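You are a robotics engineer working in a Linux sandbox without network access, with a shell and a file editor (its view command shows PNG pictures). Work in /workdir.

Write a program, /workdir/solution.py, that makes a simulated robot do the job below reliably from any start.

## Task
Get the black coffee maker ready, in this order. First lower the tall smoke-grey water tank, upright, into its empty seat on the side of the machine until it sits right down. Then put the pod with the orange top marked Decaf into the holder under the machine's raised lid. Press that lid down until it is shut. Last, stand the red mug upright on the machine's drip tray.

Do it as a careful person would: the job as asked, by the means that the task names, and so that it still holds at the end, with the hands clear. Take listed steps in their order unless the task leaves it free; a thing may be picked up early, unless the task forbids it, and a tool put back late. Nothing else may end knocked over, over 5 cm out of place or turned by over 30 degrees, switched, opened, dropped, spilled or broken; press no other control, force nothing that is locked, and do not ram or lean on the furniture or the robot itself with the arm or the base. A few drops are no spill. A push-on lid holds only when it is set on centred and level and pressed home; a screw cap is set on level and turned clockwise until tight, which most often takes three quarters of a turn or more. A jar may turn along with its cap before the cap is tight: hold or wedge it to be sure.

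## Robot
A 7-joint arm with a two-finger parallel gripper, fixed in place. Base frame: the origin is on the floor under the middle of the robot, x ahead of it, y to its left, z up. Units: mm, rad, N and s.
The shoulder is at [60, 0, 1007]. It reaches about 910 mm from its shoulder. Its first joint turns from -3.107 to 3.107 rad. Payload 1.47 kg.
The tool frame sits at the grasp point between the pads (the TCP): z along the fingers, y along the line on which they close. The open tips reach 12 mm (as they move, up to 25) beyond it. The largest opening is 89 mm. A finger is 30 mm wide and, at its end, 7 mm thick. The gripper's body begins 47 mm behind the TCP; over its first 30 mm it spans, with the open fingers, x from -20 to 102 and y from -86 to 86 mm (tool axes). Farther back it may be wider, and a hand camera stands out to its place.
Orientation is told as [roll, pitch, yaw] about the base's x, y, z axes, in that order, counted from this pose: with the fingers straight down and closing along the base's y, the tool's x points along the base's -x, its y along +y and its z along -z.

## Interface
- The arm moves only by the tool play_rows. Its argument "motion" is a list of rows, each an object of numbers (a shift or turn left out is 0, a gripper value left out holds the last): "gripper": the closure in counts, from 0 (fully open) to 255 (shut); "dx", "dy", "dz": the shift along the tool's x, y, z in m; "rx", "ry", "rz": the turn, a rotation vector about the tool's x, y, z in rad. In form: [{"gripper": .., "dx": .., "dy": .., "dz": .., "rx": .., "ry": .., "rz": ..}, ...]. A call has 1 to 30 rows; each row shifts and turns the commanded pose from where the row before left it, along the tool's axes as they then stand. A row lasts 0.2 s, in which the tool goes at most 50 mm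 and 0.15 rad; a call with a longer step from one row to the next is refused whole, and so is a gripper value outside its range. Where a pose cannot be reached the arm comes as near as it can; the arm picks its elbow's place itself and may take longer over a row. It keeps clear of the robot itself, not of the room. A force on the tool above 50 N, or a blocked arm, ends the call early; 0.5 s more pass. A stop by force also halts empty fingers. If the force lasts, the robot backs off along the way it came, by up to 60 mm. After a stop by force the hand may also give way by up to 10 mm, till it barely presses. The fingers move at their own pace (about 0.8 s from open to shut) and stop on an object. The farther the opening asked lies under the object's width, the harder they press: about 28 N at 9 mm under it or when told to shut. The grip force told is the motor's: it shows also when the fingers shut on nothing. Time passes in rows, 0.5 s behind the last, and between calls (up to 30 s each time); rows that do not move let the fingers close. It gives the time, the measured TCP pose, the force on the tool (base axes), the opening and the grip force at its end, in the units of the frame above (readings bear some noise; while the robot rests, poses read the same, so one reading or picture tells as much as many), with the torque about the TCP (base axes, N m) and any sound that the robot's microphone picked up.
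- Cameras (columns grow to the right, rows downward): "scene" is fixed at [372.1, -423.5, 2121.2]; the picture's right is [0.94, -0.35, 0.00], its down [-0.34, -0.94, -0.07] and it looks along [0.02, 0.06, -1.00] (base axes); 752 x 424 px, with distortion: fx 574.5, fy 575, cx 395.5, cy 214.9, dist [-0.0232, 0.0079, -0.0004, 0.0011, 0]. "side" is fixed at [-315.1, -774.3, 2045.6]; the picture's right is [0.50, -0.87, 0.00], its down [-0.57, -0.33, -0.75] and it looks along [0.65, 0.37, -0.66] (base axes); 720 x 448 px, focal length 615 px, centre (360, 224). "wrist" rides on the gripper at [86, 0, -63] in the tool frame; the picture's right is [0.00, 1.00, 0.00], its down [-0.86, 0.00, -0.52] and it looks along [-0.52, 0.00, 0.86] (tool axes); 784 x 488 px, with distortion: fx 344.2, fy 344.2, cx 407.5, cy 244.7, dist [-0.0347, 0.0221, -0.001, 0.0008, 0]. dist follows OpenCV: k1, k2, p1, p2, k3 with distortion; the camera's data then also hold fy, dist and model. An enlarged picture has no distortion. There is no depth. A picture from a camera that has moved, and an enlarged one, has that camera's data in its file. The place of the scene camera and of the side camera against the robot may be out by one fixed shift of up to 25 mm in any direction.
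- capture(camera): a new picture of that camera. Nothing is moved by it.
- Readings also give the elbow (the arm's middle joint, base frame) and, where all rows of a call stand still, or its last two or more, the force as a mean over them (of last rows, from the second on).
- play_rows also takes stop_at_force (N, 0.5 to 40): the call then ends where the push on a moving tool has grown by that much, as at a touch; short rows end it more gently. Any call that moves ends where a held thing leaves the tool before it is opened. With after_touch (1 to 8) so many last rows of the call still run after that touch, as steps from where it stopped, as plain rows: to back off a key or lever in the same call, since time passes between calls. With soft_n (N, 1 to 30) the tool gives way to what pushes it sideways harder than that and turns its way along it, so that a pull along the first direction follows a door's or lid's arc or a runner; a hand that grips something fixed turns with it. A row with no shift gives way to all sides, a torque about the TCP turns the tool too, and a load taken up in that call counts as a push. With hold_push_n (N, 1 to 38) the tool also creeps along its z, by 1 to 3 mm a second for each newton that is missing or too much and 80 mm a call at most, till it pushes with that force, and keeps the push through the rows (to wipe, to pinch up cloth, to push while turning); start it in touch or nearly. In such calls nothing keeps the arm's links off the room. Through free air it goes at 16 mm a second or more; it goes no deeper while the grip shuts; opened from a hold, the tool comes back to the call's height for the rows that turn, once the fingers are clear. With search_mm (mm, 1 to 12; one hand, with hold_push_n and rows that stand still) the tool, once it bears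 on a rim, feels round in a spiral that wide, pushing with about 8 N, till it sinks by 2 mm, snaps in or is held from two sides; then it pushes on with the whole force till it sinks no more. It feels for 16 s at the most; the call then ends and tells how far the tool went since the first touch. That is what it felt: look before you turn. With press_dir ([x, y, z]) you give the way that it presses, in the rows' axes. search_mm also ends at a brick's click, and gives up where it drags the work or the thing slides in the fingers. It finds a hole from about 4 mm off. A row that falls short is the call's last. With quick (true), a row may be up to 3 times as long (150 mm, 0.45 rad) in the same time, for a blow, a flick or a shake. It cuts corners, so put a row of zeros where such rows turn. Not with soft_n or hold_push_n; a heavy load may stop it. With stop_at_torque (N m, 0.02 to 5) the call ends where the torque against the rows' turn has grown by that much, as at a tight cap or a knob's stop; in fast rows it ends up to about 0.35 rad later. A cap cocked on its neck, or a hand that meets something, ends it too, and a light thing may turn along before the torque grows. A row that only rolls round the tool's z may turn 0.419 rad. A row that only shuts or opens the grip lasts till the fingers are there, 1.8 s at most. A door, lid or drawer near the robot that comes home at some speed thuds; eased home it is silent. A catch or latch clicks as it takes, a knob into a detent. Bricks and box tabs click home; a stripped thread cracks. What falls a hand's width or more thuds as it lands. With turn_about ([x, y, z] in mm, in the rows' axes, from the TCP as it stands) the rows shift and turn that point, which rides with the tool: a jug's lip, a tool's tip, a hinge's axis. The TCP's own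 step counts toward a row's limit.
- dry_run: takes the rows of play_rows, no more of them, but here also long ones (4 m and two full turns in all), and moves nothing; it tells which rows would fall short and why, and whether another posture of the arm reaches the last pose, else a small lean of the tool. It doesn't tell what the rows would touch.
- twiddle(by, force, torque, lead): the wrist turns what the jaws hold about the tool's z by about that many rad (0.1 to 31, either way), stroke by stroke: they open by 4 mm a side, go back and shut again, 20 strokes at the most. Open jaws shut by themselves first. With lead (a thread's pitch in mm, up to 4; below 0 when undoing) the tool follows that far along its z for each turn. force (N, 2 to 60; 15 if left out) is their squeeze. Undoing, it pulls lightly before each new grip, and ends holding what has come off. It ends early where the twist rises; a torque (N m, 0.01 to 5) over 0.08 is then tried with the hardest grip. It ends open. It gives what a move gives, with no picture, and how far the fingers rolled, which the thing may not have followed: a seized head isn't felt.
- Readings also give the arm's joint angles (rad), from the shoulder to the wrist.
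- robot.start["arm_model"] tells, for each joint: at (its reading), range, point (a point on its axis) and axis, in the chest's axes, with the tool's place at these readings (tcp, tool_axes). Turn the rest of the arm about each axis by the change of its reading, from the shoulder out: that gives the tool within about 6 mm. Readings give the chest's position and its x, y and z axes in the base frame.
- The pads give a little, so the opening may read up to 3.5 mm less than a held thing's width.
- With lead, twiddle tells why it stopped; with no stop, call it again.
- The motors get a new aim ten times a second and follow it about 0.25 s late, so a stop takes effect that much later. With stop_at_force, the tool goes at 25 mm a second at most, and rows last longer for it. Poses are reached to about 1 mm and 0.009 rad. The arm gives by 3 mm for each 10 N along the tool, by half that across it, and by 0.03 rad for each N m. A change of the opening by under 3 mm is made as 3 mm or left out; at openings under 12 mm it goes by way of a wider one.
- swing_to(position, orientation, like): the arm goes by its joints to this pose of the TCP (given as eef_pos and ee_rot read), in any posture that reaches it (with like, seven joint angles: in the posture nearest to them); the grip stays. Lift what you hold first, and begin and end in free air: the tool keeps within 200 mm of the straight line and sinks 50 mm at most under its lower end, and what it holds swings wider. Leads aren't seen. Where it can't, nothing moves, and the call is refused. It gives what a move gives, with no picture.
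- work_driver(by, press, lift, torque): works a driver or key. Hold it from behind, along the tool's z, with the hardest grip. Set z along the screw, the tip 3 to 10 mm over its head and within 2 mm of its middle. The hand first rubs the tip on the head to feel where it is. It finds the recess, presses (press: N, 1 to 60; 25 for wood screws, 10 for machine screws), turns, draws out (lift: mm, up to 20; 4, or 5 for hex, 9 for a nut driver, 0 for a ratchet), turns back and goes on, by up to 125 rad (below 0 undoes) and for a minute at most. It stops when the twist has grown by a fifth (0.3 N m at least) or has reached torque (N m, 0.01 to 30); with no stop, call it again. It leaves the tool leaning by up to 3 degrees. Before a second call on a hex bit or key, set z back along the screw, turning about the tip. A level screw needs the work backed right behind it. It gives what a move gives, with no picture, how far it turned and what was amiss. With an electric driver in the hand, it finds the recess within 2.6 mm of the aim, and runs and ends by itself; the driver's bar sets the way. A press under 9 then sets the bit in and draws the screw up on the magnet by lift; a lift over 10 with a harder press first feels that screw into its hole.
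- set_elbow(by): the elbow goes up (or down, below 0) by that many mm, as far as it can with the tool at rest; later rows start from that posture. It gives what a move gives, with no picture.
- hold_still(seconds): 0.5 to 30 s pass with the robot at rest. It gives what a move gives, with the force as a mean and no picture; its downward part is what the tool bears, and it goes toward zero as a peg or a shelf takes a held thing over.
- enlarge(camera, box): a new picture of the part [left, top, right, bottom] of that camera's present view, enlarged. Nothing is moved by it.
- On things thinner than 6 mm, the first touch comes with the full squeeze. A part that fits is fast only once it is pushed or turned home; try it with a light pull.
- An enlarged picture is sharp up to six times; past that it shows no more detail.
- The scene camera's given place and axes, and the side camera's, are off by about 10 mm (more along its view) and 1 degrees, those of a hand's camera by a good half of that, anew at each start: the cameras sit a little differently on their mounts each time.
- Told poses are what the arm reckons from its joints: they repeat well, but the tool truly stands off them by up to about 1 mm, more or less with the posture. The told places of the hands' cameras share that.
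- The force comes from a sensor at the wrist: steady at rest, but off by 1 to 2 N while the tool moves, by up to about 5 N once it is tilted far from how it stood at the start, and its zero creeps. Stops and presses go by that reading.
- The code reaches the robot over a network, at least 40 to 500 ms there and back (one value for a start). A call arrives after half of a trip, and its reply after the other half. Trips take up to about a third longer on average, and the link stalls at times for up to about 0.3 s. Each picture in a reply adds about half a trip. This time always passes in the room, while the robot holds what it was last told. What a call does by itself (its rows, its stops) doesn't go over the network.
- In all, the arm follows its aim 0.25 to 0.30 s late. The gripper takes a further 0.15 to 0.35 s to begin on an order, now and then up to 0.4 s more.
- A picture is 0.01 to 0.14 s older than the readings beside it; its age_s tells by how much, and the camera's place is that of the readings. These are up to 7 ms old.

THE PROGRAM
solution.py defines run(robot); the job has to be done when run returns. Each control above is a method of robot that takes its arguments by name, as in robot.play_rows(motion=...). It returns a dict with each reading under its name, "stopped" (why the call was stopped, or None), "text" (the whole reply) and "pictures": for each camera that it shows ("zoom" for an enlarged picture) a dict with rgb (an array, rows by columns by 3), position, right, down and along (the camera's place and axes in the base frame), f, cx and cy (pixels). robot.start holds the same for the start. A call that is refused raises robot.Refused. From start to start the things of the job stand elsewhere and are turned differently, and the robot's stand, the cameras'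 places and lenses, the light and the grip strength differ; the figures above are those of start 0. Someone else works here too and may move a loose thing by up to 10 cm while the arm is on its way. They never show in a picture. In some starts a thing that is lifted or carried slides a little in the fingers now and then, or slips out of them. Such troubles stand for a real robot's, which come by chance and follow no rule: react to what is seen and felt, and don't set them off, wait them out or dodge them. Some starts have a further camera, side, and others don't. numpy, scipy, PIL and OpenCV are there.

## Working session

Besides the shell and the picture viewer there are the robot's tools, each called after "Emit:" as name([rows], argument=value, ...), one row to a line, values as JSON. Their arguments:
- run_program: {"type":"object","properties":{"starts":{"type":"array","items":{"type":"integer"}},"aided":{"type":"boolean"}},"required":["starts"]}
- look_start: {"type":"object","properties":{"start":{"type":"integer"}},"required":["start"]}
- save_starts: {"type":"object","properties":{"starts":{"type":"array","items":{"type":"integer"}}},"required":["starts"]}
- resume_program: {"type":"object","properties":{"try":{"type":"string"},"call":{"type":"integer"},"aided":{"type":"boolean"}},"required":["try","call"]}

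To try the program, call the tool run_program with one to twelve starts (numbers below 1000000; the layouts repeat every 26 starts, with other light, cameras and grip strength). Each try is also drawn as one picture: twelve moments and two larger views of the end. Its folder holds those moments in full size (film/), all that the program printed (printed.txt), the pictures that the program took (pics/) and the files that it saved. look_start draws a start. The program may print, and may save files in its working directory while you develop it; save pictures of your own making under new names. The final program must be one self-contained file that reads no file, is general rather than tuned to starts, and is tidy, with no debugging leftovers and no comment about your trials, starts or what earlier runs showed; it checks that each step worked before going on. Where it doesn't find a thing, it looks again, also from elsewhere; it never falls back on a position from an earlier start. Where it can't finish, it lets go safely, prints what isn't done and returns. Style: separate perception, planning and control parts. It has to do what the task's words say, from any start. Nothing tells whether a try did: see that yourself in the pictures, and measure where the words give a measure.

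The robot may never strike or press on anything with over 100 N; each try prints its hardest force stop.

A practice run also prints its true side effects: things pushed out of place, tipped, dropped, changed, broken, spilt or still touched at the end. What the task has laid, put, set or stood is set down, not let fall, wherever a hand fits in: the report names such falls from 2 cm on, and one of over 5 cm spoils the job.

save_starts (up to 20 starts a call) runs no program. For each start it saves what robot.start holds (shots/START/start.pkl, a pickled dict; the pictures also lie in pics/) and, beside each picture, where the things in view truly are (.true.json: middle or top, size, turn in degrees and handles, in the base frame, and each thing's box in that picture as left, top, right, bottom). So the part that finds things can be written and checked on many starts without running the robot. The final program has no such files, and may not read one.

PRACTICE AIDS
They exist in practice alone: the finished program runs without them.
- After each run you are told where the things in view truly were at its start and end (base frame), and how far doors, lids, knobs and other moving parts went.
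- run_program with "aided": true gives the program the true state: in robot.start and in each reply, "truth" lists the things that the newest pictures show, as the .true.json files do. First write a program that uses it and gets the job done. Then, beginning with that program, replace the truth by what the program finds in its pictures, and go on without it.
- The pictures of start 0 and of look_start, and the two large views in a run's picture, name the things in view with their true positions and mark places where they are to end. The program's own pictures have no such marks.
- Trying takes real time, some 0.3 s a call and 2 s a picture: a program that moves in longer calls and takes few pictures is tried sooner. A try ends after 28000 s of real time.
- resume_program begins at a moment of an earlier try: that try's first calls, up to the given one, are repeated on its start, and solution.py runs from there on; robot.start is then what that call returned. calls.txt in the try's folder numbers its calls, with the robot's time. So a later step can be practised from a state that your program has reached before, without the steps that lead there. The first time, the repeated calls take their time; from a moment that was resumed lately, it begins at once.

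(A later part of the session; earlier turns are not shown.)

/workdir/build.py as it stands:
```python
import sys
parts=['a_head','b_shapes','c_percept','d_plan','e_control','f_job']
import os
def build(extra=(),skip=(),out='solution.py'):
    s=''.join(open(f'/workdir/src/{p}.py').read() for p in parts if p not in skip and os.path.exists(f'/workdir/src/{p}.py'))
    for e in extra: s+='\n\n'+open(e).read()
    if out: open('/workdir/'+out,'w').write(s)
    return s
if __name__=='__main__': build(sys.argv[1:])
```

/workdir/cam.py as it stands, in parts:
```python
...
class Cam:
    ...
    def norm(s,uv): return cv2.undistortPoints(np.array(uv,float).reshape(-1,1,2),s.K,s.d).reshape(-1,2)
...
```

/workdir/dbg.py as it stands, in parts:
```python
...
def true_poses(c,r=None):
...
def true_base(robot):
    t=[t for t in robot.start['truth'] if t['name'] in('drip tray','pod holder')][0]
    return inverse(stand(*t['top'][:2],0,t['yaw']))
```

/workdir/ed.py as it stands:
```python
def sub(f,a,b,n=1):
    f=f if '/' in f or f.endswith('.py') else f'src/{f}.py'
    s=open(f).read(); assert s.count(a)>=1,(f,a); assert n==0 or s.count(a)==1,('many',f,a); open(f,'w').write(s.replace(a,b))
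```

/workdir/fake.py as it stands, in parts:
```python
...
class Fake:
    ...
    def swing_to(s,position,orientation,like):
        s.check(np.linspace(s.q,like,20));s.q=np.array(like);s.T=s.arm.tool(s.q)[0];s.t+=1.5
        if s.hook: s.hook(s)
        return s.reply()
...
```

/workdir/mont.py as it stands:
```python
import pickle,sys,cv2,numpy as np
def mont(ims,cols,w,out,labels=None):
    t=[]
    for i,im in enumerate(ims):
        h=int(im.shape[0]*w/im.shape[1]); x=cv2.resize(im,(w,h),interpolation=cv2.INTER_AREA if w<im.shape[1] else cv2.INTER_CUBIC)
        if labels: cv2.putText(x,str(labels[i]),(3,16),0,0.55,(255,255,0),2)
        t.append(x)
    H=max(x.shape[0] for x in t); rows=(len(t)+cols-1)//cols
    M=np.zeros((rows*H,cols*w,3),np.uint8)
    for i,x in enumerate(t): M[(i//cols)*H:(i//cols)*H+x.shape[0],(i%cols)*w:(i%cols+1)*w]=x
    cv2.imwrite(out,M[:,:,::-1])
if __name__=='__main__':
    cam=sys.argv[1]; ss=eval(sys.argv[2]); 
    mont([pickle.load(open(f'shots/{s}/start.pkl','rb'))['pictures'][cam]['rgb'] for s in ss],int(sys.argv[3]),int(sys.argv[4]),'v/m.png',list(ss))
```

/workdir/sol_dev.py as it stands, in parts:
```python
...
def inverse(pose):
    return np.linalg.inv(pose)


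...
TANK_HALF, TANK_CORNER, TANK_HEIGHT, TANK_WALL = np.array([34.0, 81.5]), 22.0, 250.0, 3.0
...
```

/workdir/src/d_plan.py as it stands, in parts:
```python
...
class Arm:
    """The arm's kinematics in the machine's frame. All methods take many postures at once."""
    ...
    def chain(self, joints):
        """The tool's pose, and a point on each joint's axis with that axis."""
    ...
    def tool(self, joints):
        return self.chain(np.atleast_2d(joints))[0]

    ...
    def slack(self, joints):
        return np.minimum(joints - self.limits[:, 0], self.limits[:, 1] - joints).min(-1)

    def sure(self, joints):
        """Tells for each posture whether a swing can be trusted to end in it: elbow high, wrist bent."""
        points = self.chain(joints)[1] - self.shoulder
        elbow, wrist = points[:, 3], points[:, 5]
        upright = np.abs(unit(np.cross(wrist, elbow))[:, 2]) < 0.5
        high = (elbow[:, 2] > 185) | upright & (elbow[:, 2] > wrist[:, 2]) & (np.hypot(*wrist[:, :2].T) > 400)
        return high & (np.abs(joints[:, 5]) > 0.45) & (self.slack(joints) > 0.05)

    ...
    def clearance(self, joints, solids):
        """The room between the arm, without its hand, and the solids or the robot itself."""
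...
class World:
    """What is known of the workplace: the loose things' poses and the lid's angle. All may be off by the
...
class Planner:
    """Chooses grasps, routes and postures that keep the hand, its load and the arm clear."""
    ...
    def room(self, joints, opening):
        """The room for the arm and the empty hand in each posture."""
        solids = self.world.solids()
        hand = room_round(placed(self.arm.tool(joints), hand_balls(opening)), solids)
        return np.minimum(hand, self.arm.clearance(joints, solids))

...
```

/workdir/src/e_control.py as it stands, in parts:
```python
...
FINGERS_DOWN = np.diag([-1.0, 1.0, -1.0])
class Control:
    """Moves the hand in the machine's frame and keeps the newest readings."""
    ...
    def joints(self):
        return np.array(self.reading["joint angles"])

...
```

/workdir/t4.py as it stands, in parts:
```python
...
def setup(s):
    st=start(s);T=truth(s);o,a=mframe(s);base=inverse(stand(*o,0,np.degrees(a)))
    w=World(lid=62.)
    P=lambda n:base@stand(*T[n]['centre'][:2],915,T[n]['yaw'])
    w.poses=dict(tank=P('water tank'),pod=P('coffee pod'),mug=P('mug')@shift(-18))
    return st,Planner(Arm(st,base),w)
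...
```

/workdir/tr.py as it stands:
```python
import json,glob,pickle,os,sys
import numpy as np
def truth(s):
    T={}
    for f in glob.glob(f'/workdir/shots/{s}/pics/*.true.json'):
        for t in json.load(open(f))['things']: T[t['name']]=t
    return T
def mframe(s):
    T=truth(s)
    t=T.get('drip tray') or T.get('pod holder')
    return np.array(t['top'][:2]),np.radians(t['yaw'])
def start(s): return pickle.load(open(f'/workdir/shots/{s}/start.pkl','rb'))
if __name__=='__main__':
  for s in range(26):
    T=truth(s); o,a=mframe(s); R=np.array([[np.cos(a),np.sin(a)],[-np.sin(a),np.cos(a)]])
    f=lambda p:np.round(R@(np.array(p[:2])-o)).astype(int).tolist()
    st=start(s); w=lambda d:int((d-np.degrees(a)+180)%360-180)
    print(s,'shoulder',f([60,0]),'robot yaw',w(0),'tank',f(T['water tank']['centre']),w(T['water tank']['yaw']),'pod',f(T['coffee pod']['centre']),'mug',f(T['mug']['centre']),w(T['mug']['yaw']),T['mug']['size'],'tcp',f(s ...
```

Emit:
run_program(starts=[26,28,32,43,49,44], aided=true)

```text
start 26: the program ran to its end; ended at 251 s after 169 calls; force stops 0; side effects: none; picture: runs/022_start26/film.png
truly, at the start (base frame, mm): water tank middle [490.0, -220.0, 1040.0], turned -90.0 degrees; water tank seat top [722.0, -212.0, 935.0], turned -90.0 degrees; coffee pod middle [460.0, -657.0, 936.0], turned 126.0 degrees; pod holder top [565.0, -330.0, 1130.0], turned -90.0 degrees; pod lid middle [587.0, -330.0, 1240.0], turned to 61.9 degrees (shut 0.0, open 75.0); mug middle [448.0, -528.0, 963.0], turned 135.0 degrees; drip tray top [565.0, -330.0, 935.0], turned -90.0 degrees
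truly, at the end (base frame, mm): water tank middle [722.0, -210.0, 1060.0], turned -90.0 degrees; coffee pod middle [565.0, -330.0, 1151.0], turned 135.0 degrees; pod holder top [565.0, -330.0, 1130.0], turned -90.0 degrees; pod lid middle [561.0, -330.0, 1189.0], turned to -0.0 degrees (shut 0.0, open 75.0); mug middle [543.0, -326.0, 983.0], turned 165.0 degrees; drip tray top [565.0, -330.0, 935.0], turned -90.0 degrees; pod coffee maker middle [655.0, -291.0, 1062.0], turned -90.0 degrees; small cup button middle [705.0, -295.0, 1212.0], slid to -0.0 (shut 0.0, open 2.0); large cup button middle [705.0, -365.0, 1212.0], slid to -0.0 (shut 0.0, open 2.0); coffee pod middle [674.0, -533.0, 940.0], turned 120.0 degrees; coffee drawer middle [647.0, -408.0, 779.0], slid to 0.0 (shut 0.0, open 444.0); coffee maker power button middle [765.0, -330.0, 1212.0], slid to -0.0 (shut 0.0, open 2.0); coffee pod middle [674.0, -587.0, 940.0], turned 0.0 degrees
truly, parts that move: pod lid turns from 0 (shut) to 75 (open) degrees: 61.9 at the start, -0 to 61.9 on the way, -0 at the end; small cup button slides from 0 (shut) to 2 (open) mm: -0 at the start, -0 to -0 on the way, -0 at the end; large cup button slides from 0 (shut) to 2 (open) mm: -0 at the start, -0 to -0 on the way, -0 at the end; coffee maker power button slides from 0 (shut) to 2 (open) mm: -0 at the start, -0 to -0 on the way, -0 at the end; radio power button slides from 0 (shut) to 2 (open) mm: -0 at the start, -0 to -0 on the way, -0 at the end; disc play button slides from 0 (shut) to 2 (open) mm: -0 at the start, -0 to -0 on the way, -0 at the end; left dish cabinet door turns from 0 (shut) to 100 (open) degrees: 0 at the start, 0 to 0 on the way, 0 at the end; disc tray slides from 0 (shut) to 135 (open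) mm: 0 at the start, 0 to 0 on the way, 0 at the end
tank:wall c7 h90 d40 [-110.  -75.  915.]
  t77.1 in hand tank off by [-3.4  1.5  0.5] 0 w 3.1 at [-124.  -74.  925.]
pod:top c11 h81 d18 [ 327.  -105.   914.5]
press 33.3 True -9.3
mug:handle c5 h45 d20 [ 210.7 -104.3  915. ]
The coffee maker is ready.

start 28: the program ran to its end; ended at 202 s after 176 calls; force stops 0; side effects: none; picture: runs/022_start28/film.png
truly, at the start (base frame, mm): water tank middle [163.0, 502.0, 1040.0], turned 45.0 degrees; water tank seat top [-7.0, 660.0, 935.0], turned 45.0 degrees; coffee pod middle [293.0, 505.0, 936.0], turned -173.0 degrees; pod holder top [187.0, 633.0, 1130.0], turned 45.0 degrees; pod lid middle [172.0, 648.0, 1240.0], turned to 61.9 degrees (shut 0.0, open 75.0); mug middle [338.0, 797.0, 963.0], turned -120.0 degrees; drip tray top [187.0, 633.0, 935.0], turned 45.0 degrees
truly, at the end (base frame, mm): water tank middle [-8.0, 661.0, 1060.0], turned 45.0 degrees; coffee pod middle [187.0, 633.0, 1151.0], turned 180.0 degrees; pod holder top [187.0, 633.0, 1130.0], turned 45.0 degrees; pod lid middle [190.0, 630.0, 1189.0], turned to -0.0 degrees (shut 0.0, open 75.0); mug middle [195.0, 614.0, 983.0], turned -75.0 degrees; drip tray top [187.0, 633.0, 935.0], turned 45.0 degrees; pod coffee maker middle [96.0, 669.0, 1062.0], turned 45.0 degrees; small cup button middle [64.0, 707.0, 1212.0], slid to -0.0 (shut 0.0, open 2.0); large cup button middle [113.0, 757.0, 1212.0], slid to -0.0 (shut 0.0, open 2.0); coffee maker power button middle [46.0, 774.0, 1212.0], slid to -0.0 (shut 0.0, open 2.0); coffee drawer middle [184.0, 746.0, 779.0], slid to 0.0 (shut 0.0, open 444.0); coffee pod middle [254.0, 853.0, 940.0],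 turned -105.0 degrees
truly, parts that move: pod lid turns from 0 (shut) to 75 (open) degrees: 61.9 at the start, -0 to 61.9 on the way, -0 at the end; small cup button slides from 0 (shut) to 2 (open) mm: -0 at the start, -0 to -0 on the way, -0 at the end; large cup button slides from 0 (shut) to 2 (open) mm: -0 at the start, -0 to -0 on the way, -0 at the end; coffee maker power button slides from 0 (shut) to 2 (open) mm: -0 at the start, -0 to -0 on the way, -0 at the end; disc tray slides from 0 (shut) to 135 (open) mm: 0 at the start, 0 to 0 on the way, 0 at the end; radio power button slides from 0 (shut) to 2 (open) mm: -0 at the start, -0 to -0 on the way, -0 at the end; coffee drawer slides from 0 (shut) to 444 (open) mm: 0 at the start, 0 to 0 on the way, 0 at the end; disc play button slides from 0 (shut) to 2 (open) mm: -0 at the start, -0 to -0 on the way, -0 at the end
tank:wall c9 h90 d40 [-109.6  -75.7  915. ]
  t46.9 in hand tank off by [-0.2 -0.7 -5.5] 0 w 3.2 at [-120.2  155.6  956. ]
pod:top c8 h97 d18 [ -15.6 -165.5  914.5]
press 31.0 True -8.3
mug:*brim c8 h60 d12 [240.1  13.9 915. ]
mug:handle c4 h45 d30 [  89.1 -134.4  915. ]
The coffee maker is ready.

start 32: the program ran to its end; ended at 278 s after 222 calls; force stops 0; side effects: none; picture: runs/022_start32/film.png
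truly, at the start (base frame, mm): water tank middle [562.0, -63.0, 1040.0], turned -134.0 degrees; water tank seat top [731.0, 148.0, 935.0], turned -45.0 degrees; coffee pod middle [819.0, -191.0, 936.0], turned -102.0 degrees; pod holder top [704.0, -46.0, 1130.0], turned -45.0 degrees; pod lid middle [719.0, -31.0, 1240.0], turned to 61.9 degrees (shut 0.0, open 75.0); mug middle [775.0, -322.0, 963.0], turned 52.0 degrees; drip tray top [704.0, -46.0, 935.0], turned -45.0 degrees
truly, at the end (base frame, mm): water tank middle [728.0, 147.0, 1060.0], turned -45.0 degrees; coffee pod middle [702.0, -46.0, 1151.0], turned -61.0 degrees; pod holder top [704.0, -46.0, 1130.0], turned -45.0 degrees; pod lid middle [701.0, -49.0, 1189.0], turned to -0.0 degrees (shut 0.0, open 75.0); mug middle [697.0, -37.0, 983.0], turned 90.0 degrees; drip tray top [704.0, -46.0, 935.0], turned -45.0 degrees; pod coffee maker middle [739.0, 46.0, 1062.0], turned -45.0 degrees; coffee pod middle [924.0, -112.0, 940.0], turned 165.0 degrees; large cup button middle [827.0, 28.0, 1212.0], slid to -0.0 (shut 0.0, open 2.0); small cup button middle [778.0, 78.0, 1212.0], slid to -0.0 (shut 0.0, open 2.0); coffee pod middle [962.0, -151.0, 940.0], turned 45.0 degrees; coffee drawer middle [817.0, -43.0, 779.0], slid to 0.0 (shut 0.0, open 444.0); coffee pod box middle [963.0, -79.0, 1035.0], turned 45.0 degrees; coffee pod middle [960.0, -76.0, 940.0], turned -155.0 degrees; coffee maker power button middle [845.0, 95.0, 1212.0], slid to -0.0 (shut 0.0, open 2.0); coffee pod middle [998.0, -115.0, 940.0], turned 85.0 degrees
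truly, parts that move: pod lid turns from 0 (shut) to 75 (open) degrees: 61.9 at the start, -0 to 61.9 on the way, -0 at the end; small cup button slides from 0 (shut) to 2 (open) mm: -0 at the start, -0 to -0 on the way, -0 at the end; large cup button slides from 0 (shut) to 2 (open) mm: -0 at the start, -0 to -0 on the way, -0 at the end; coffee maker power button slides from 0 (shut) to 2 (open) mm: -0 at the start, -0 to -0 on the way, -0 at the end; disc tray slides from 0 (shut) to 135 (open) mm: 0 at the start, 0 to 0 on the way, 0 at the end; radio power button slides from 0 (shut) to 2 (open) mm: -0 at the start, -0 to -0 on the way, -0 at the end; left dish cabinet door turns from 0 (shut) to 100 (open) degrees: 0 at the start, 0 to 0 on the way, 0 at the end; disc play button slides from 0 (shut) to 2 (open) mm: -0 at the start, -0 to -0 on the way, -0 at the end
tank:*wall c8 h1 d55 [ -88.4 -112.4  915. ]
  t59.6 in hand tank off by [-0.3 -3.3 -1.1] 0 w 3.1 at [ -88.4 -150.6  924. ]
tank:wall c7 h90 d40 [-116.   -84.9  915. ]
  t99.1 in hand tank off by [-0.5  0.7  2.3] 1 w 3.1 at [-118.8  -84.9  924. ]
  t100.1 in hand tank off by [-1.7 -0.5 -2.5] 1 w 3.1 at [-120.9  -84.1  926. ]
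  t 101.8 STOP stopped in row 5: the held thing left the tool; the commanded pose is now the measured one None [-153.2  -39.6 1206.5] 0.0 [-0.  -0.3 -0.6]
The move was cut short (stopped in row 5: the held thing left the tool; the commanded pose is now the measured one); taking the tank up again.
tank:wall c6 h90 d40 [-120.9  -68.6  915. ]
  t131.3 in hand tank off by [ -0.4  -0.6 -12.4] 0 w 3.1 at [-122.3  -29.   949. ]
  tilt tank 5
  t135.1 in hand tank off by [ -3.2 -12.8  -4.9] 1 w 3.1 at [-123.   144.2  955. ]
  tilt tank 5
  t152.5 tank off by [-0.7 -4.1 -4.4] 0 tool [-147.9   70.6 1302.8]
pod:top c9 h48 d18 [183.8 -21.2 914.5]
press 26.7 True -8.4
mug:body c5 h67 d8 [ 247.6 -162.8  915. ]
The coffee maker is ready.

start 43: the program ran to its end; ended at 25 s after 26 calls; force stops 0; side effects: none; picture: runs/022_start43/film.png
truly, at the start (base frame, mm): water tank middle [440.0, -116.0, 1040.0], turned -143.0 degrees; water tank seat top [590.0, 148.0, 935.0], turned -45.0 degrees; coffee pod middle [767.0, -255.0, 936.0], turned 146.0 degrees; pod holder top [562.0, -46.0, 1130.0], turned -45.0 degrees; pod lid middle [577.0, -31.0, 1240.0], turned to 61.9 degrees (shut 0.0, open 75.0); mug middle [677.0, -362.0, 963.0], turned 119.0 degrees; drip tray top [562.0, -46.0, 935.0], turned -45.0 degrees; small cup button middle [636.0, 78.0, 1212.0], slid to -0.0 (shut 0.0, open 2.0); large cup button middle [686.0, 28.0, 1212.0], slid to -0.0 (shut 0.0, open 2.0); whiskey glass middle [530.0, 398.0, 1260.0], turned -49.0 degrees; pod coffee maker middle [598.0, 46.0, 1062.0], turned -45.0 degrees; coffee maker power button middle [704.0, 95.0, 1212.0], slid to -0.0 (shut 0.0, open 2.0); whiskey glass middle [459.0, 471.0, 1260.0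], turned -33.0 degrees
truly, at the end (base frame, mm): water tank middle [440.0, -116.0, 1040.0], turned -143.0 degrees; water tank seat top [590.0, 148.0, 935.0], turned -45.0 degrees; coffee pod middle [767.0, -255.0, 936.0], turned 146.0 degrees; pod holder top [562.0, -46.0, 1130.0], turned -45.0 degrees; pod lid middle [577.0, -31.0, 1240.0], turned to 61.9 degrees (shut 0.0, open 75.0); mug middle [677.0, -362.0, 963.0], turned 119.0 degrees; drip tray top [562.0, -46.0, 935.0], turned -45.0 degrees; small cup button middle [636.0, 78.0, 1212.0], slid to -0.0 (shut 0.0, open 2.0); large cup button middle [686.0, 28.0, 1212.0], slid to -0.0 (shut 0.0, open 2.0); coffee maker power button middle [704.0, 95.0, 1212.0], slid to -0.0 (shut 0.0, open 2.0); pod coffee maker middle [598.0, 46.0, 1062.0], turned -45.0 degrees
truly, parts that move: pod lid turns from 0 (shut) to 75 (open) degrees: 61.9 at the start, 61.9 to 61.9 on the way, 61.9 at the end; small cup button slides from 0 (shut) to 2 (open) mm: -0 at the start, -0 to -0 on the way, -0 at the end; large cup button slides from 0 (shut) to 2 (open) mm: -0 at the start, -0 to -0 on the way, -0 at the end; coffee maker power button slides from 0 (shut) to 2 (open) mm: -0 at the start, -0 to -0 on the way, -0 at the end
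  swing off [0.27, -1.03, -0.34, 2.11, -0.11, 1.07, -0.24] [-0.22, -0.91, -0.19, 2.09, 0.35, 1.12, -0.59] None
  REFUSED swing_to it found no way there; nothing moved {'position': [368.28, -91.81, 1333.86], 'orientation': [0.0, 0.96, -2.97]}
  swing off [0.27, -1.03, -0.34, 2.11, -0.11, 1.07, -0.24] [-0.2, -0.46, -0.15, 1.44, 0.16, 1.77, -0.47] None
  REFUSED swing_to it found no way there; nothing moved {'position': [368.28, -91.81, 1333.86], 'orientation': [0.0, 0.96, -2.97]}
  swing off [0.27, -1.03, -0.34, 2.11, -0.11, 1.07, -0.24] [-0.2, -0.46, -0.15, 1.44, 0.16, 1.77, -0.47] None
  REFUSED swing_to it found no way there; nothing moved {'position': [368.28, -91.81, 1333.86], 'orientation': [0.0, 0.96, -2.97]}
  swing off [0.27, -1.03, -0.34, 2.11, -0.11, 1.07, -0.24] [-0.2, -0.46, -0.15, 1.44, 0.16, 1.77, -0.47] None
  REFUSED swing_to it found no way there; nothing moved {'position': [368.28, -91.81, 1333.86], 'orientation': [0.0, 0.96, -2.97]}
  swing off [0.27, -1.03, -0.34, 2.11, -0.11, 1.07, -0.24] [-0.2, -0.46, -0.15, 1.44, 0.16, 1.77, -0.47] None
  REFUSED swing_to it found no way there; nothing moved {'position': [368.28, -91.81, 1333.86], 'orientation': [0.0, 0.96, -2.97]}
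  swing off [0.27, -1.03, -0.34, 2.11, -0.11, 1.07, -0.24] [-0.2, -0.46, -0.15, 1.44, 0.16, 1.77, -0.47] None
  REFUSED swing_to it found no way there; nothing moved {'position': [368.28, -91.81, 1333.86], 'orientation': [0.0, 0.96, -2.97]}
  swing off [0.27, -1.03, -0.34, 2.11, -0.11, 1.07, -0.24] [-0.2, -0.46, -0.15, 1.44, 0.16, 1.77, -0.47] None
Stopped: The arm found no way to where it was to go. Not done: the tank is not in its seat; the pod is not in the holder; the lid is not shut; the mug is not on the drip tray.

start 49: the program ran to its end; ended at 248 s after 204 calls; force stops 0; side effects: none; picture: runs/022_start49/film.png
truly, at the start (base frame, mm): water tank middle [163.0, 502.0, 1040.0], turned 45.0 degrees; water tank seat top [-7.0, 660.0, 935.0], turned 45.0 degrees; coffee pod middle [364.0, 797.0, 936.0], turned -81.0 degrees; pod holder top [187.0, 633.0, 1130.0], turned 45.0 degrees; pod lid middle [172.0, 648.0, 1240.0], turned to 61.9 degrees (shut 0.0, open 75.0); mug middle [487.0, 762.0, 963.0], turned -32.0 degrees; drip tray top [187.0, 633.0, 935.0], turned 45.0 degrees
truly, at the end (base frame, mm): water tank middle [-8.0, 661.0, 1060.0], turned 45.0 degrees; coffee pod middle [187.0, 632.0, 1151.0], turned -29.0 degrees; pod holder top [187.0, 633.0, 1130.0], turned 45.0 degrees; pod lid middle [190.0, 630.0, 1189.0], turned to -0.0 degrees (shut 0.0, open 75.0); mug middle [198.0, 615.0, 983.0], turned -60.0 degrees; drip tray top [187.0, 633.0, 935.0], turned 45.0 degrees; pod coffee maker middle [96.0, 669.0, 1062.0], turned 45.0 degrees; small cup button middle [64.0, 707.0, 1212.0], slid to -0.0 (shut 0.0, open 2.0); large cup button middle [113.0, 757.0, 1212.0], slid to -0.0 (shut 0.0, open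 2.0); coffee drawer middle [184.0, 746.0, 779.0], slid to 0.0 (shut 0.0, open 444.0); coffee maker power button middle [46.0, 774.0, 1212.0], slid to -0.0 (shut 0.0, open 2.0); coffee pod middle [292.0, 892.0, 940.0], turned 135.0 degrees
truly, parts that move: pod lid turns from 0 (shut) to 75 (open) degrees: 61.9 at the start, -0 to 61.9 on the way, -0 at the end; small cup button slides from 0 (shut) to 2 (open) mm: -0 at the start, -0 to -0 on the way, -0 at the end; large cup button slides from 0 (shut) to 2 (open) mm: -0 at the start, -0 to -0 on the way, -0 at the end; coffee maker power button slides from 0 (shut) to 2 (open) mm: -0 at the start, -0 to -0 on the way, -0 at the end; disc tray slides from 0 (shut) to 135 (open) mm: 0 at the start, 0 to 0 on the way, 0 at the end; radio power button slides from 0 (shut) to 2 (open) mm: -0 at the start, -0 to -0 on the way, -0 at the end; disc play button slides from 0 (shut) to 2 (open) mm: -0 at the start, -0 to -0 on the way, -0 at the end; next track button slides from 0 (shut) to 2 (open) mm: -0 at the start, -0 to -0 on the way, -0 at the end
tank:wall c9 h90 d40 [-109.6  -75.7  915. ]
pod:top c14 h39 d12 [241.1  -9.2 914.5]
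  REFUSED swing_to it found no way there; nothing moved {'position': [286.31, 599.76, 1369.94], 'orientation': [1.29, 1.44, 0.36]}
  swing off [1.04, 0.31, -0.26, 1.2, 1.6, 1.42, -1.62] [0.92, 0.17, -0.18, 0.74, 1.04, 1.99, -1.04] None
press 30.0 True -7.8
mug:*brim c11 h43 d12 [ 299.3 -103.4  915. ]
mug:*brim c6 h90 d45 [  90.  -135.7  915. ]
mug:handle c4 h60 d30 [  91.  -134.3  915. ]
The coffee maker is ready.

start 44: the program ran to its end; ended at 342 s after 229 calls; force stops 1, the hardest at 67 N; side effects: spilled 636 ml or g; brewer was pushed out of place; brewer tank was dropped, not set down; something was spilt; picture: runs/022_start44/film.png
truly, at the start (base frame, mm): water tank middle [337.0, 339.0, 1040.0], turned 84.0 degrees; water tank seat top [312.0, 622.0, 935.0], turned 0.0 degrees; coffee pod middle [713.0, 325.0, 936.0], turned 151.0 degrees; pod holder top [430.0, 465.0, 1130.0], turned 0.0 degrees; pod lid middle [430.0, 487.0, 1240.0], turned to 61.9 degrees (shut 0.0, open 75.0); mug middle [642.0, 458.0, 963.0], turned 37.0 degrees; drip tray top [430.0, 465.0, 935.0], turned 0.0 degrees
truly, at the end (base frame, mm): water tank middle [39.0, 597.0, 774.0], turned 99.0 degrees; coffee pod middle [713.0, 325.0, 936.0], turned 151.0 degrees; pod lid middle [418.0, 651.0, 1223.0], turned to 37.4 degrees (shut 0.0, open 75.0); mug middle [613.0, 343.0, 963.0], turned 45.0 degrees; drip tray top [415.0, 647.0, 935.0], turned -33.0 degrees; coffee pod middle [633.0, 574.0, 940.0], turned -150.0 degrees; coffee pod middle [687.0, 574.0, 940.0], turned 90.0 degrees; coffee drawer middle [508.0, 547.0, 779.0], slid to 0.0 (shut 0.0, open 444.0); coffee pod box middle [637.0, 625.0, 1035.0], turned 90.0 degrees;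 coffee pod middle [633.0, 625.0, 940.0], turned -110.0 degrees
truly, parts that move: pod lid turns from 0 (shut) to 75 (open) degrees: 61.9 at the start, 37.4 to 61.9 on the way, 37.4 at the end; large cup button slides from 0 (shut) to 2 (open) mm: -0 at the start, -0 to -0 on the way, -0 at the end; small cup button slides from 0 (shut) to 2 (open) mm: -0 at the start, -0 to -0 on the way, -0 at the end; coffee maker power button slides from 0 (shut) to 2 (open) mm: -0 at the start, -0 to -0 on the way, -0 at the end; radio power button slides from 0 (shut) to 2 (open) mm: -0 at the start, -0 to -0 on the way, -0 at the end; disc play button slides from 0 (shut) to 2 (open) mm: -0 at the start, -0 to -0 on the way, -0 at the end; disc tray slides from 0 (shut) to 135 (open) mm: 0 at the start, 0 to 0 on the way, 0 at the end; left dish cabinet door turns from 0 (shut) to 100 (open) degrees: 0 at the start, 0 to 0 on the way, 0 at the end
  swing off [0.37, -1.02, 0.18, 2.38, 0.77, 0.78, -0.67] [1.85, -0.75, -0.32, 1.88, 2.3, -0.99, -2.53] None
  swing off [1.7, -0.49, -0.62, 1.67, 2.14, -0.55, -2.53] [1.19, -0.33, -0.51, 1.56, 3.08, -0.43, 2.96] None
tank:wall c17 h-6 d40 [ -93. -126.  915.]
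  tilt tank 9
  t114.4 in hand tank off by [  0.1 -16.9  -1.5] 1 w 3.1 at [-120. -125.  970.]
  tilt tank 16
  t117.2 in hand tank off by [ -0.1 -37.2   3.9] 1 w 3.1 at [-127.  -61.  977.]
  t 121.3 STOP stopped in row 15: the force on the tool passed its limit at 67 N (the readings are from after the stop); the commanded pose is now the measured one None [-158.8  141.4 1235. ] 5.7 [-3.2 -2.6 -0.8]
The move was cut short (stopped in row 15: the force on the tool passed its limit at 67 N (the readings are from after the stop); the commanded pose is now the measured one); taking the tank up again.
  tilt tank 90
tank:*body c3 h67 d14 [197.6 -17.8 915. ]
  t151.0 mug off by [ 29.8 -53.    0. ] 4 tool [ 158.5 -110.  1009.6]
The mug is 61 mm and 4 degrees off; taking the tank up again.
  tilt tank 90
tank:*body c2 h56 d14 [227.4 -70.8 915. ]
  tilt tank 90
tank:*body c2 h59 d14 [ 170.1 -134.5  915. ]
  tilt tank 90
tank:*body c2 h60 d14 [  89.3 -135.7  915. ]
  tilt tank 90
tank:*body c2 h62 d14 [ 170.7 -134.2  915. ]
  tilt tank 90
tank:*body c2 h60 d14 [  91.3 -134.7  915. ]
Stopped: the tank didn't get to its place in 7 tries. Not done: the tank is not in its seat; the pod is not in the holder; the lid is not shut; the mug is not on the drip tray.
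```

```bash
cd /workdir && cat > mv.py <<'E'
import pickle,glob,json,sys,cv2,numpy as np
from mont import mont
def load(run):
    d=glob.glob(f'/workdir/runs/{run}')[0];M=pickle.load(open(d+'/meta.pkl','rb'))
    files=sorted(f for f in glob.glob(d+'/pics/*.png') if not f.split('/')[-1].startswith('000'))
    assert len(files)==len(M),(len(files),len(M))
    for m,f in zip(M,files): m['file']=f
    return M
def rgb(m): return cv2.imread(m['file'])[:,:,::-1].copy()
if __name__=='__main__':
    M=load(sys.argv[1]);idx=eval(sys.argv[2]) if len(sys.argv)>2 else range(len(M))
    mont([rgb(M[i]) for i in idx],int(sys.argv[3]) if len(sys.argv)>3 else 6,int(sys.argv[4]) if len(sys.argv)>4 else 300,'v/m.png',[f"{i} {M[i]['tag'][:7]} t{M[i]['t']:.0f}" for i in idx])
E
python3 mv.py '022_start44' "range(0,20)" 4 440; awk '$2>95 && $2<125' runs/022_start44/calls.txt | cut -c1-150 | head -40
```

```text
57 95.5 s play_rows
58 96.5 s play_rows
59 96.9 s capture
60 99.8 s play_rows
61 101.0 s play_rows
62 102.0 s play_rows
63 102.3 s capture
64 103.8 s hold_still
65 105.7 s play_rows
66 107.4 s play_rows
67 107.7 s capture
68 114.4 s play_rows
69 114.7 s capture
70 117.2 s play_rows
71 117.5 s capture
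72 121.3 s play_rows
73 122.4 s play_rows
74 124.8 s play_rows
```

View /workdir/v/m.png

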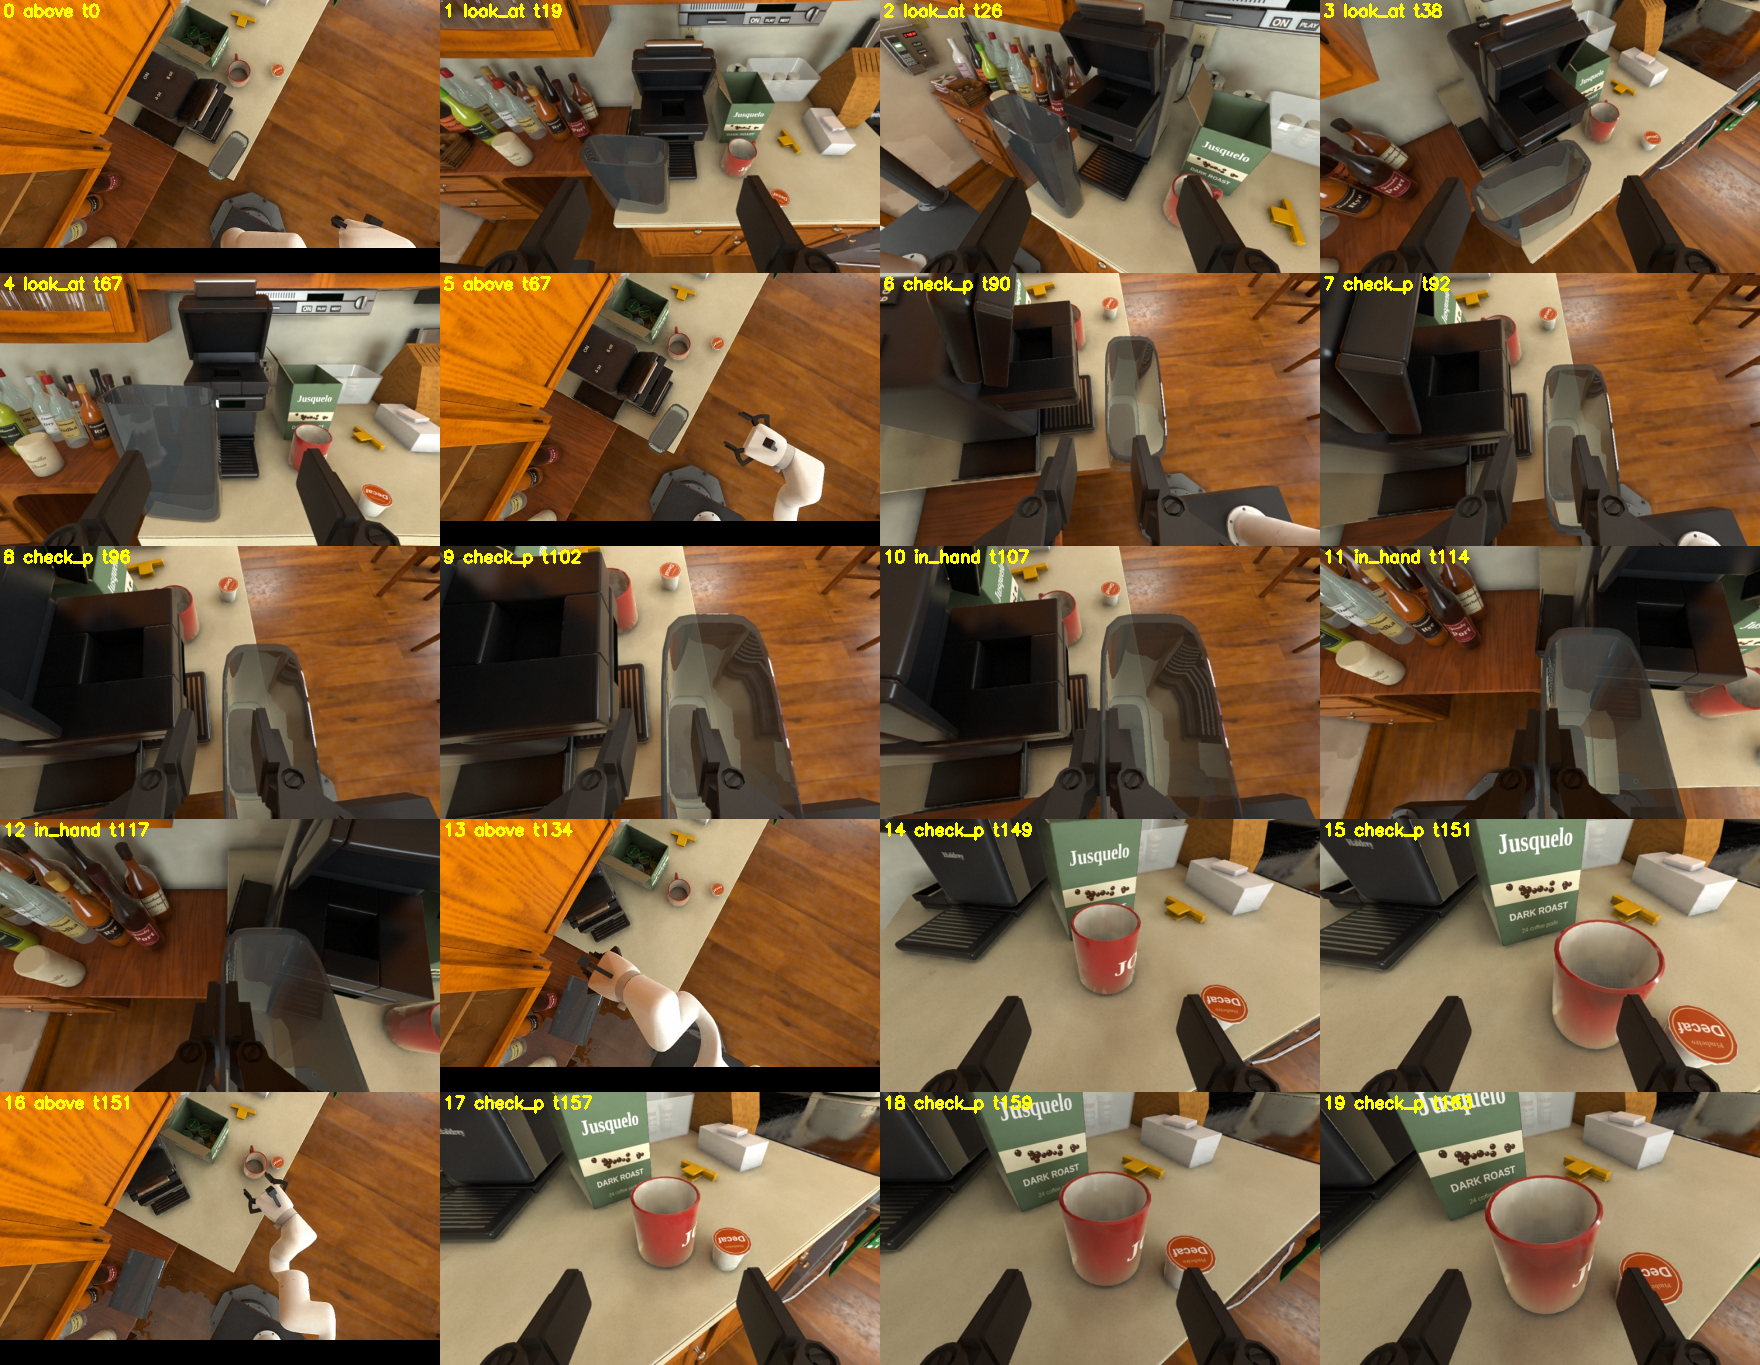

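```bash
cd /workdir && python3 - <<'E'
from ed import sub
sub('b_shapes',"for z in (0, 40, 190, 225, 250)]","for z in np.linspace(0, TANK_HEIGHT, 9)]")
E
cat > e3.py <<'E'
def run(robot):
    c=Control(robot);c.base=true_base(robot);w=World();T=true_poses(c,robot.start);w.poses={k:T[k] for k in('tank','pod','mug')}
    pl=Planner(Arm(robot.start,c.base),w);arm=pl.arm;rng=np.random.default_rng(int(abs(c.joints[0])*1000));D=[];home=c.joints
    for i in range(260):
        a=c.joints
        for k in range(400):
            s=rng.uniform(.15,.7);b=a+rng.normal(0,s,7)+.15*(np.array([home[0]*.5,0,0,1.5,0,1,0])-a)
            if arm.slack(b)<0: continue
            Q=np.linspace(a,b,14);t=arm.tool(Q)
            if not 950<t[-1,2,3]<1600 or t[-1,2,2]>.3 or t[-1,0,3]<-600 or t[-1,1,3]<-750: continue
            r=pl.room(Q,89)
            if r[-1]>50 and r.min()>min(45,r[0]-2): break
        else: b=home
        pose=inverse(c.base)@arm.tool(b)[0]
        try: c.reading=robot.swing_to(like=b.tolist(),position=pose[:3,3].tolist(),orientation=Rotation.from_matrix(pose[:3,:3]@FINGERS_DOWN).as_euler("xyz").tolist());D.append((a,b,c.joints,c.stopped))
        except robot.Refused as e: D.append((a,b,None,str(e)))
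    _pk.dump(D,open('sw.pkl','wb'));print(Counter(d[3] for d in D))
E
python3 build.py dbg.py e3.py
```

```text
(no output)
```

Emit:
run_program(starts=[4,17], aided=true)

```text
start 4: the program ran to its end; ended at 533 s after 260 calls; force stops 0; side effects: none; picture: runs/023_start4/film.png
truly, at the start (base frame, mm): water tank middle [420.0, 290.0, 1040.0], turned 0.0 degrees; water tank seat top [412.0, 522.0, 935.0], turned 0.0 degrees; coffee pod middle [550.0, 204.0, 936.0], turned -71.0 degrees; pod holder top [530.0, 365.0, 1130.0], turned 0.0 degrees; pod lid middle [530.0, 387.0, 1240.0], turned to 61.9 degrees (shut 0.0, open 75.0); mug middle [931.0, 227.0, 963.0], turned 168.0 degrees; drip tray top [530.0, 365.0, 935.0], turned 0.0 degrees
truly, at the end (base frame, mm): water tank middle [420.0, 290.0, 1040.0], turned 0.0 degrees; water tank seat top [412.0, 522.0, 935.0], turned 0.0 degrees; coffee pod middle [550.0, 204.0, 936.0], turned -71.0 degrees; pod holder top [530.0, 365.0, 1130.0], turned 0.0 degrees; pod lid middle [530.0, 387.0, 1240.0], turned to 61.9 degrees (shut 0.0, open 75.0); mug middle [931.0, 227.0, 963.0], turned 168.0 degrees; drip tray top [530.0, 365.0, 935.0], turned 0.0 degrees
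truly, parts that move: pod lid turns from 0 (shut) to 75 (open) degrees: 61.9 at the start, 61.9 to 61.9 on the way, 61.9 at the end; small cup button slides from 0 (shut) to 2 (open) mm: -0 at the start, -0 to -0 on the way, -0 at the end; large cup button slides from 0 (shut) to 2 (open) mm: -0 at the start, -0 to -0 on the way, -0 at the end; coffee drawer slides from 0 (shut) to 444 (open) mm: 0 at the start, 0 to 0 on the way, 0 at the end; coffee maker power button slides from 0 (shut) to 2 (open) mm: -0 at the start, -0 to -0 on the way, -0 at the end; radio power button slides from 0 (shut) to 2 (open) mm: -0 at the start, -0 to -0 on the way, -0 at the end; disc play button slides from 0 (shut) to 2 (open) mm: -0 at the start, -0 to -0 on the way, -0 at the end; next track button slides from 0 (shut) to 2 (open) mm: -0 at the start, -0 to -0 on the way, -0 at the end
Counter({None: 252, 'it found no way there; nothing moved': 8})

start 17: the program ran to its end; ended at 566 s after 260 calls; force stops 0; side effects: none; picture: runs/023_start17/film.png
truly, at the start (base frame, mm): water tank middle [440.0, -116.0, 1040.0], turned -143.0 degrees; water tank seat top [590.0, 148.0, 935.0], turned -45.0 degrees; coffee pod middle [767.0, -255.0, 936.0], turned 146.0 degrees; pod holder top [562.0, -46.0, 1130.0], turned -45.0 degrees; pod lid middle [577.0, -31.0, 1240.0], turned to 61.9 degrees (shut 0.0, open 75.0); mug middle [677.0, -362.0, 963.0], turned 119.0 degrees; drip tray top [562.0, -46.0, 935.0], turned -45.0 degrees; small cup button middle [636.0, 78.0, 1212.0], slid to -0.0 (shut 0.0, open 2.0); large cup button middle [686.0, 28.0, 1212.0], slid to -0.0 (shut 0.0, open 2.0); whiskey glass middle [530.0, 398.0, 1260.0], turned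 -49.0 degrees; pod coffee maker middle [598.0, 46.0, 1062.0], turned -45.0 degrees; coffee maker power button middle [704.0, 95.0, 1212.0], slid to -0.0 (shut 0.0, open 2.0); whiskey glass middle [459.0, 471.0, 1260.0], turned -33.0 degrees
truly, at the end (base frame, mm): water tank middle [440.0, -116.0, 1040.0], turned -143.0 degrees; water tank seat top [590.0, 148.0, 935.0], turned -45.0 degrees; coffee pod middle [767.0, -255.0, 936.0], turned 146.0 degrees; pod holder top [562.0, -46.0, 1130.0], turned -45.0 degrees; pod lid middle [577.0, -31.0, 1240.0], turned to 61.9 degrees (shut 0.0, open 75.0); mug middle [677.0, -362.0, 963.0], turned 119.0 degrees; drip tray top [562.0, -46.0, 935.0], turned -45.0 degrees; large cup button middle [686.0, 28.0, 1212.0], slid to -0.0 (shut 0.0, open 2.0); left dish cabinet door middle [703.0, 79.0, 1742.0], turned to 0.0 degrees (shut 0.0, open 100.0)
truly, parts that move: pod lid turns from 0 (shut) to 75 (open) degrees: 61.9 at the start, 61.9 to 61.9 on the way, 61.9 at the end; small cup button slides from 0 (shut) to 2 (open) mm: -0 at the start, -0 to -0 on the way, -0 at the end; large cup button slides from 0 (shut) to 2 (open) mm: -0 at the start, -0 to -0 on the way, -0 at the end; coffee maker power button slides from 0 (shut) to 2 (open) mm: -0 at the start, -0 to -0 on the way, -0 at the end; radio power button slides from 0 (shut) to 2 (open) mm: -0 at the start, -0 to -0 on the way, -0 at the end; disc play button slides from 0 (shut) to 2 (open) mm: -0 at the start, -0 to -0 on the way, -0 at the end; left dish cabinet door turns from 0 (shut) to 100 (open) degrees: 0 at the start, 0 to 0 on the way, 0 at the end; next track button slides from 0 (shut) to 2 (open) mm: -0 at the start, -0 to -0 on the way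, -0 at the end
Counter({None: 253, 'it found no way there; nothing moved': 7})
```

```bash
cd /workdir && cat > sw.py <<'E'
from t4 import *
R=[]
for s in (4,17):
    st,pl=setup(s);arm=pl.arm
    for a,b,g,why in pickle.load(open(f'runs/023_start{s}/sw.pkl','rb')):
        Q=np.linspace(a,b,21);T,P,A=arm.chain(Q);t=T[:,:3,3];low=min(t[0,2],t[-1,2])
        bad=g is None or np.abs(g-b).max()>.3
        mv=lambda X:np.linalg.norm(X-X[0],axis=1).max()
        R.append(dict(s=s,a=a,b=b,g=g,bad=bad,ref=g is None,low=low,sink=low-t[:,2].min(),stray=np.linalg.norm(t-np.linspace(t[0],t[-1],21),axis=1).max(),
          elbow=P[:,3,2].min()-low,wrist=P[:,5,2].min()-low,emove=mv(P[:,3]),wmove=mv(P[:,5]),tmove=mv(t),clear=arm.clearance(Q,[]).min(),room=pl.room(Q,89).min(),q6=np.abs(b[5]),q4=b[3],q2=abs(b[1]),slack=arm.slack(b),hop=np.abs(b-a).max(),sure=float(arm.sure(b[None])[0]),ez=P[-1,3,2],esink=P[0,3,2]-P[:,3,2].min(),wsink=P[0,5,2]-P[:,5,2].min(),tz0=t[0,2],tz1=t[-1,2]))
if __name__=='__main__':
  bad=np.array([r['bad'] for r in R]);print(bad.sum(),len(R))
  for k in 'low sink stray elbow wrist emove wmove tmove clear room q6 q4 q2 slack hop sure ez esink wsink'.split():
    v=np.array([r[k] for r in R]);auc=(v[bad][:,None]>v[~bad][None]).mean()+.5*(v[bad][:,None]==v[~bad][None]).mean();print(k,round(auc,2),np.percentile(v[bad],[5,50,95]),np.percentile(v[~bad],[5,50,95]))
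E
OMP_NUM_THREADS=1 python3 sw.py
```

```text
34 520
low 0.7 [1078.96 1358.58 1526.16] [ 969.05 1228.35 1496.09]
sink 0.54 [ 0.    0.   22.78] [0.   0.   1.82]
stray 0.75 [ 7.82 42.13 95.79] [ 3.03 17.74 78.53]
elbow 0.2 [-320.85 -160.62   62.2 ] [-209.27   38.18  304.11]
wrist 0.23 [-83.82  -0.94 147.02] [-53.4  114.38 237.82]
emove 0.78 [ 24.63 169.95 276.28] [ 12.53  67.3  188.83]
wmove 0.71 [131.75 217.84 489.33] [ 48.54 160.27 398.66]
tmove 0.57 [ 96.61 223.44 457.36] [ 64.96 217.96 494.51]
clear 0.51 [58.06 80.   80.  ] [53.04 80.   80.  ]
room 0.5 [50.62 75.79 80.  ] [51.12 77.44 80.  ]
q6 0.49 [0.05 1.23 2.08] [0.15 1.09 2.17]
q4 0.5 [0.7  1.5  2.53] [0.78 1.54 2.2 ]
q2 0.82 [0.18 0.93 1.45] [0.03 0.31 0.95]
slack 0.29 [0.15 0.61 0.99] [0.23 0.86 1.2 ]
hop 0.77 [0.48 0.77 1.2 ] [0.23 0.51 1.11]
sure 0.33 [0. 0. 1.] [0. 1. 1.]
ez 0.21 [1072.7  1205.8  1301.66] [1194.61 1288.66 1303.57]
esink 0.84 [  0.    82.66 163.57] [ 0.    0.   56.37]
wsink 0.69 [  0.    97.51 198.83] [  0.     0.   198.56]
```

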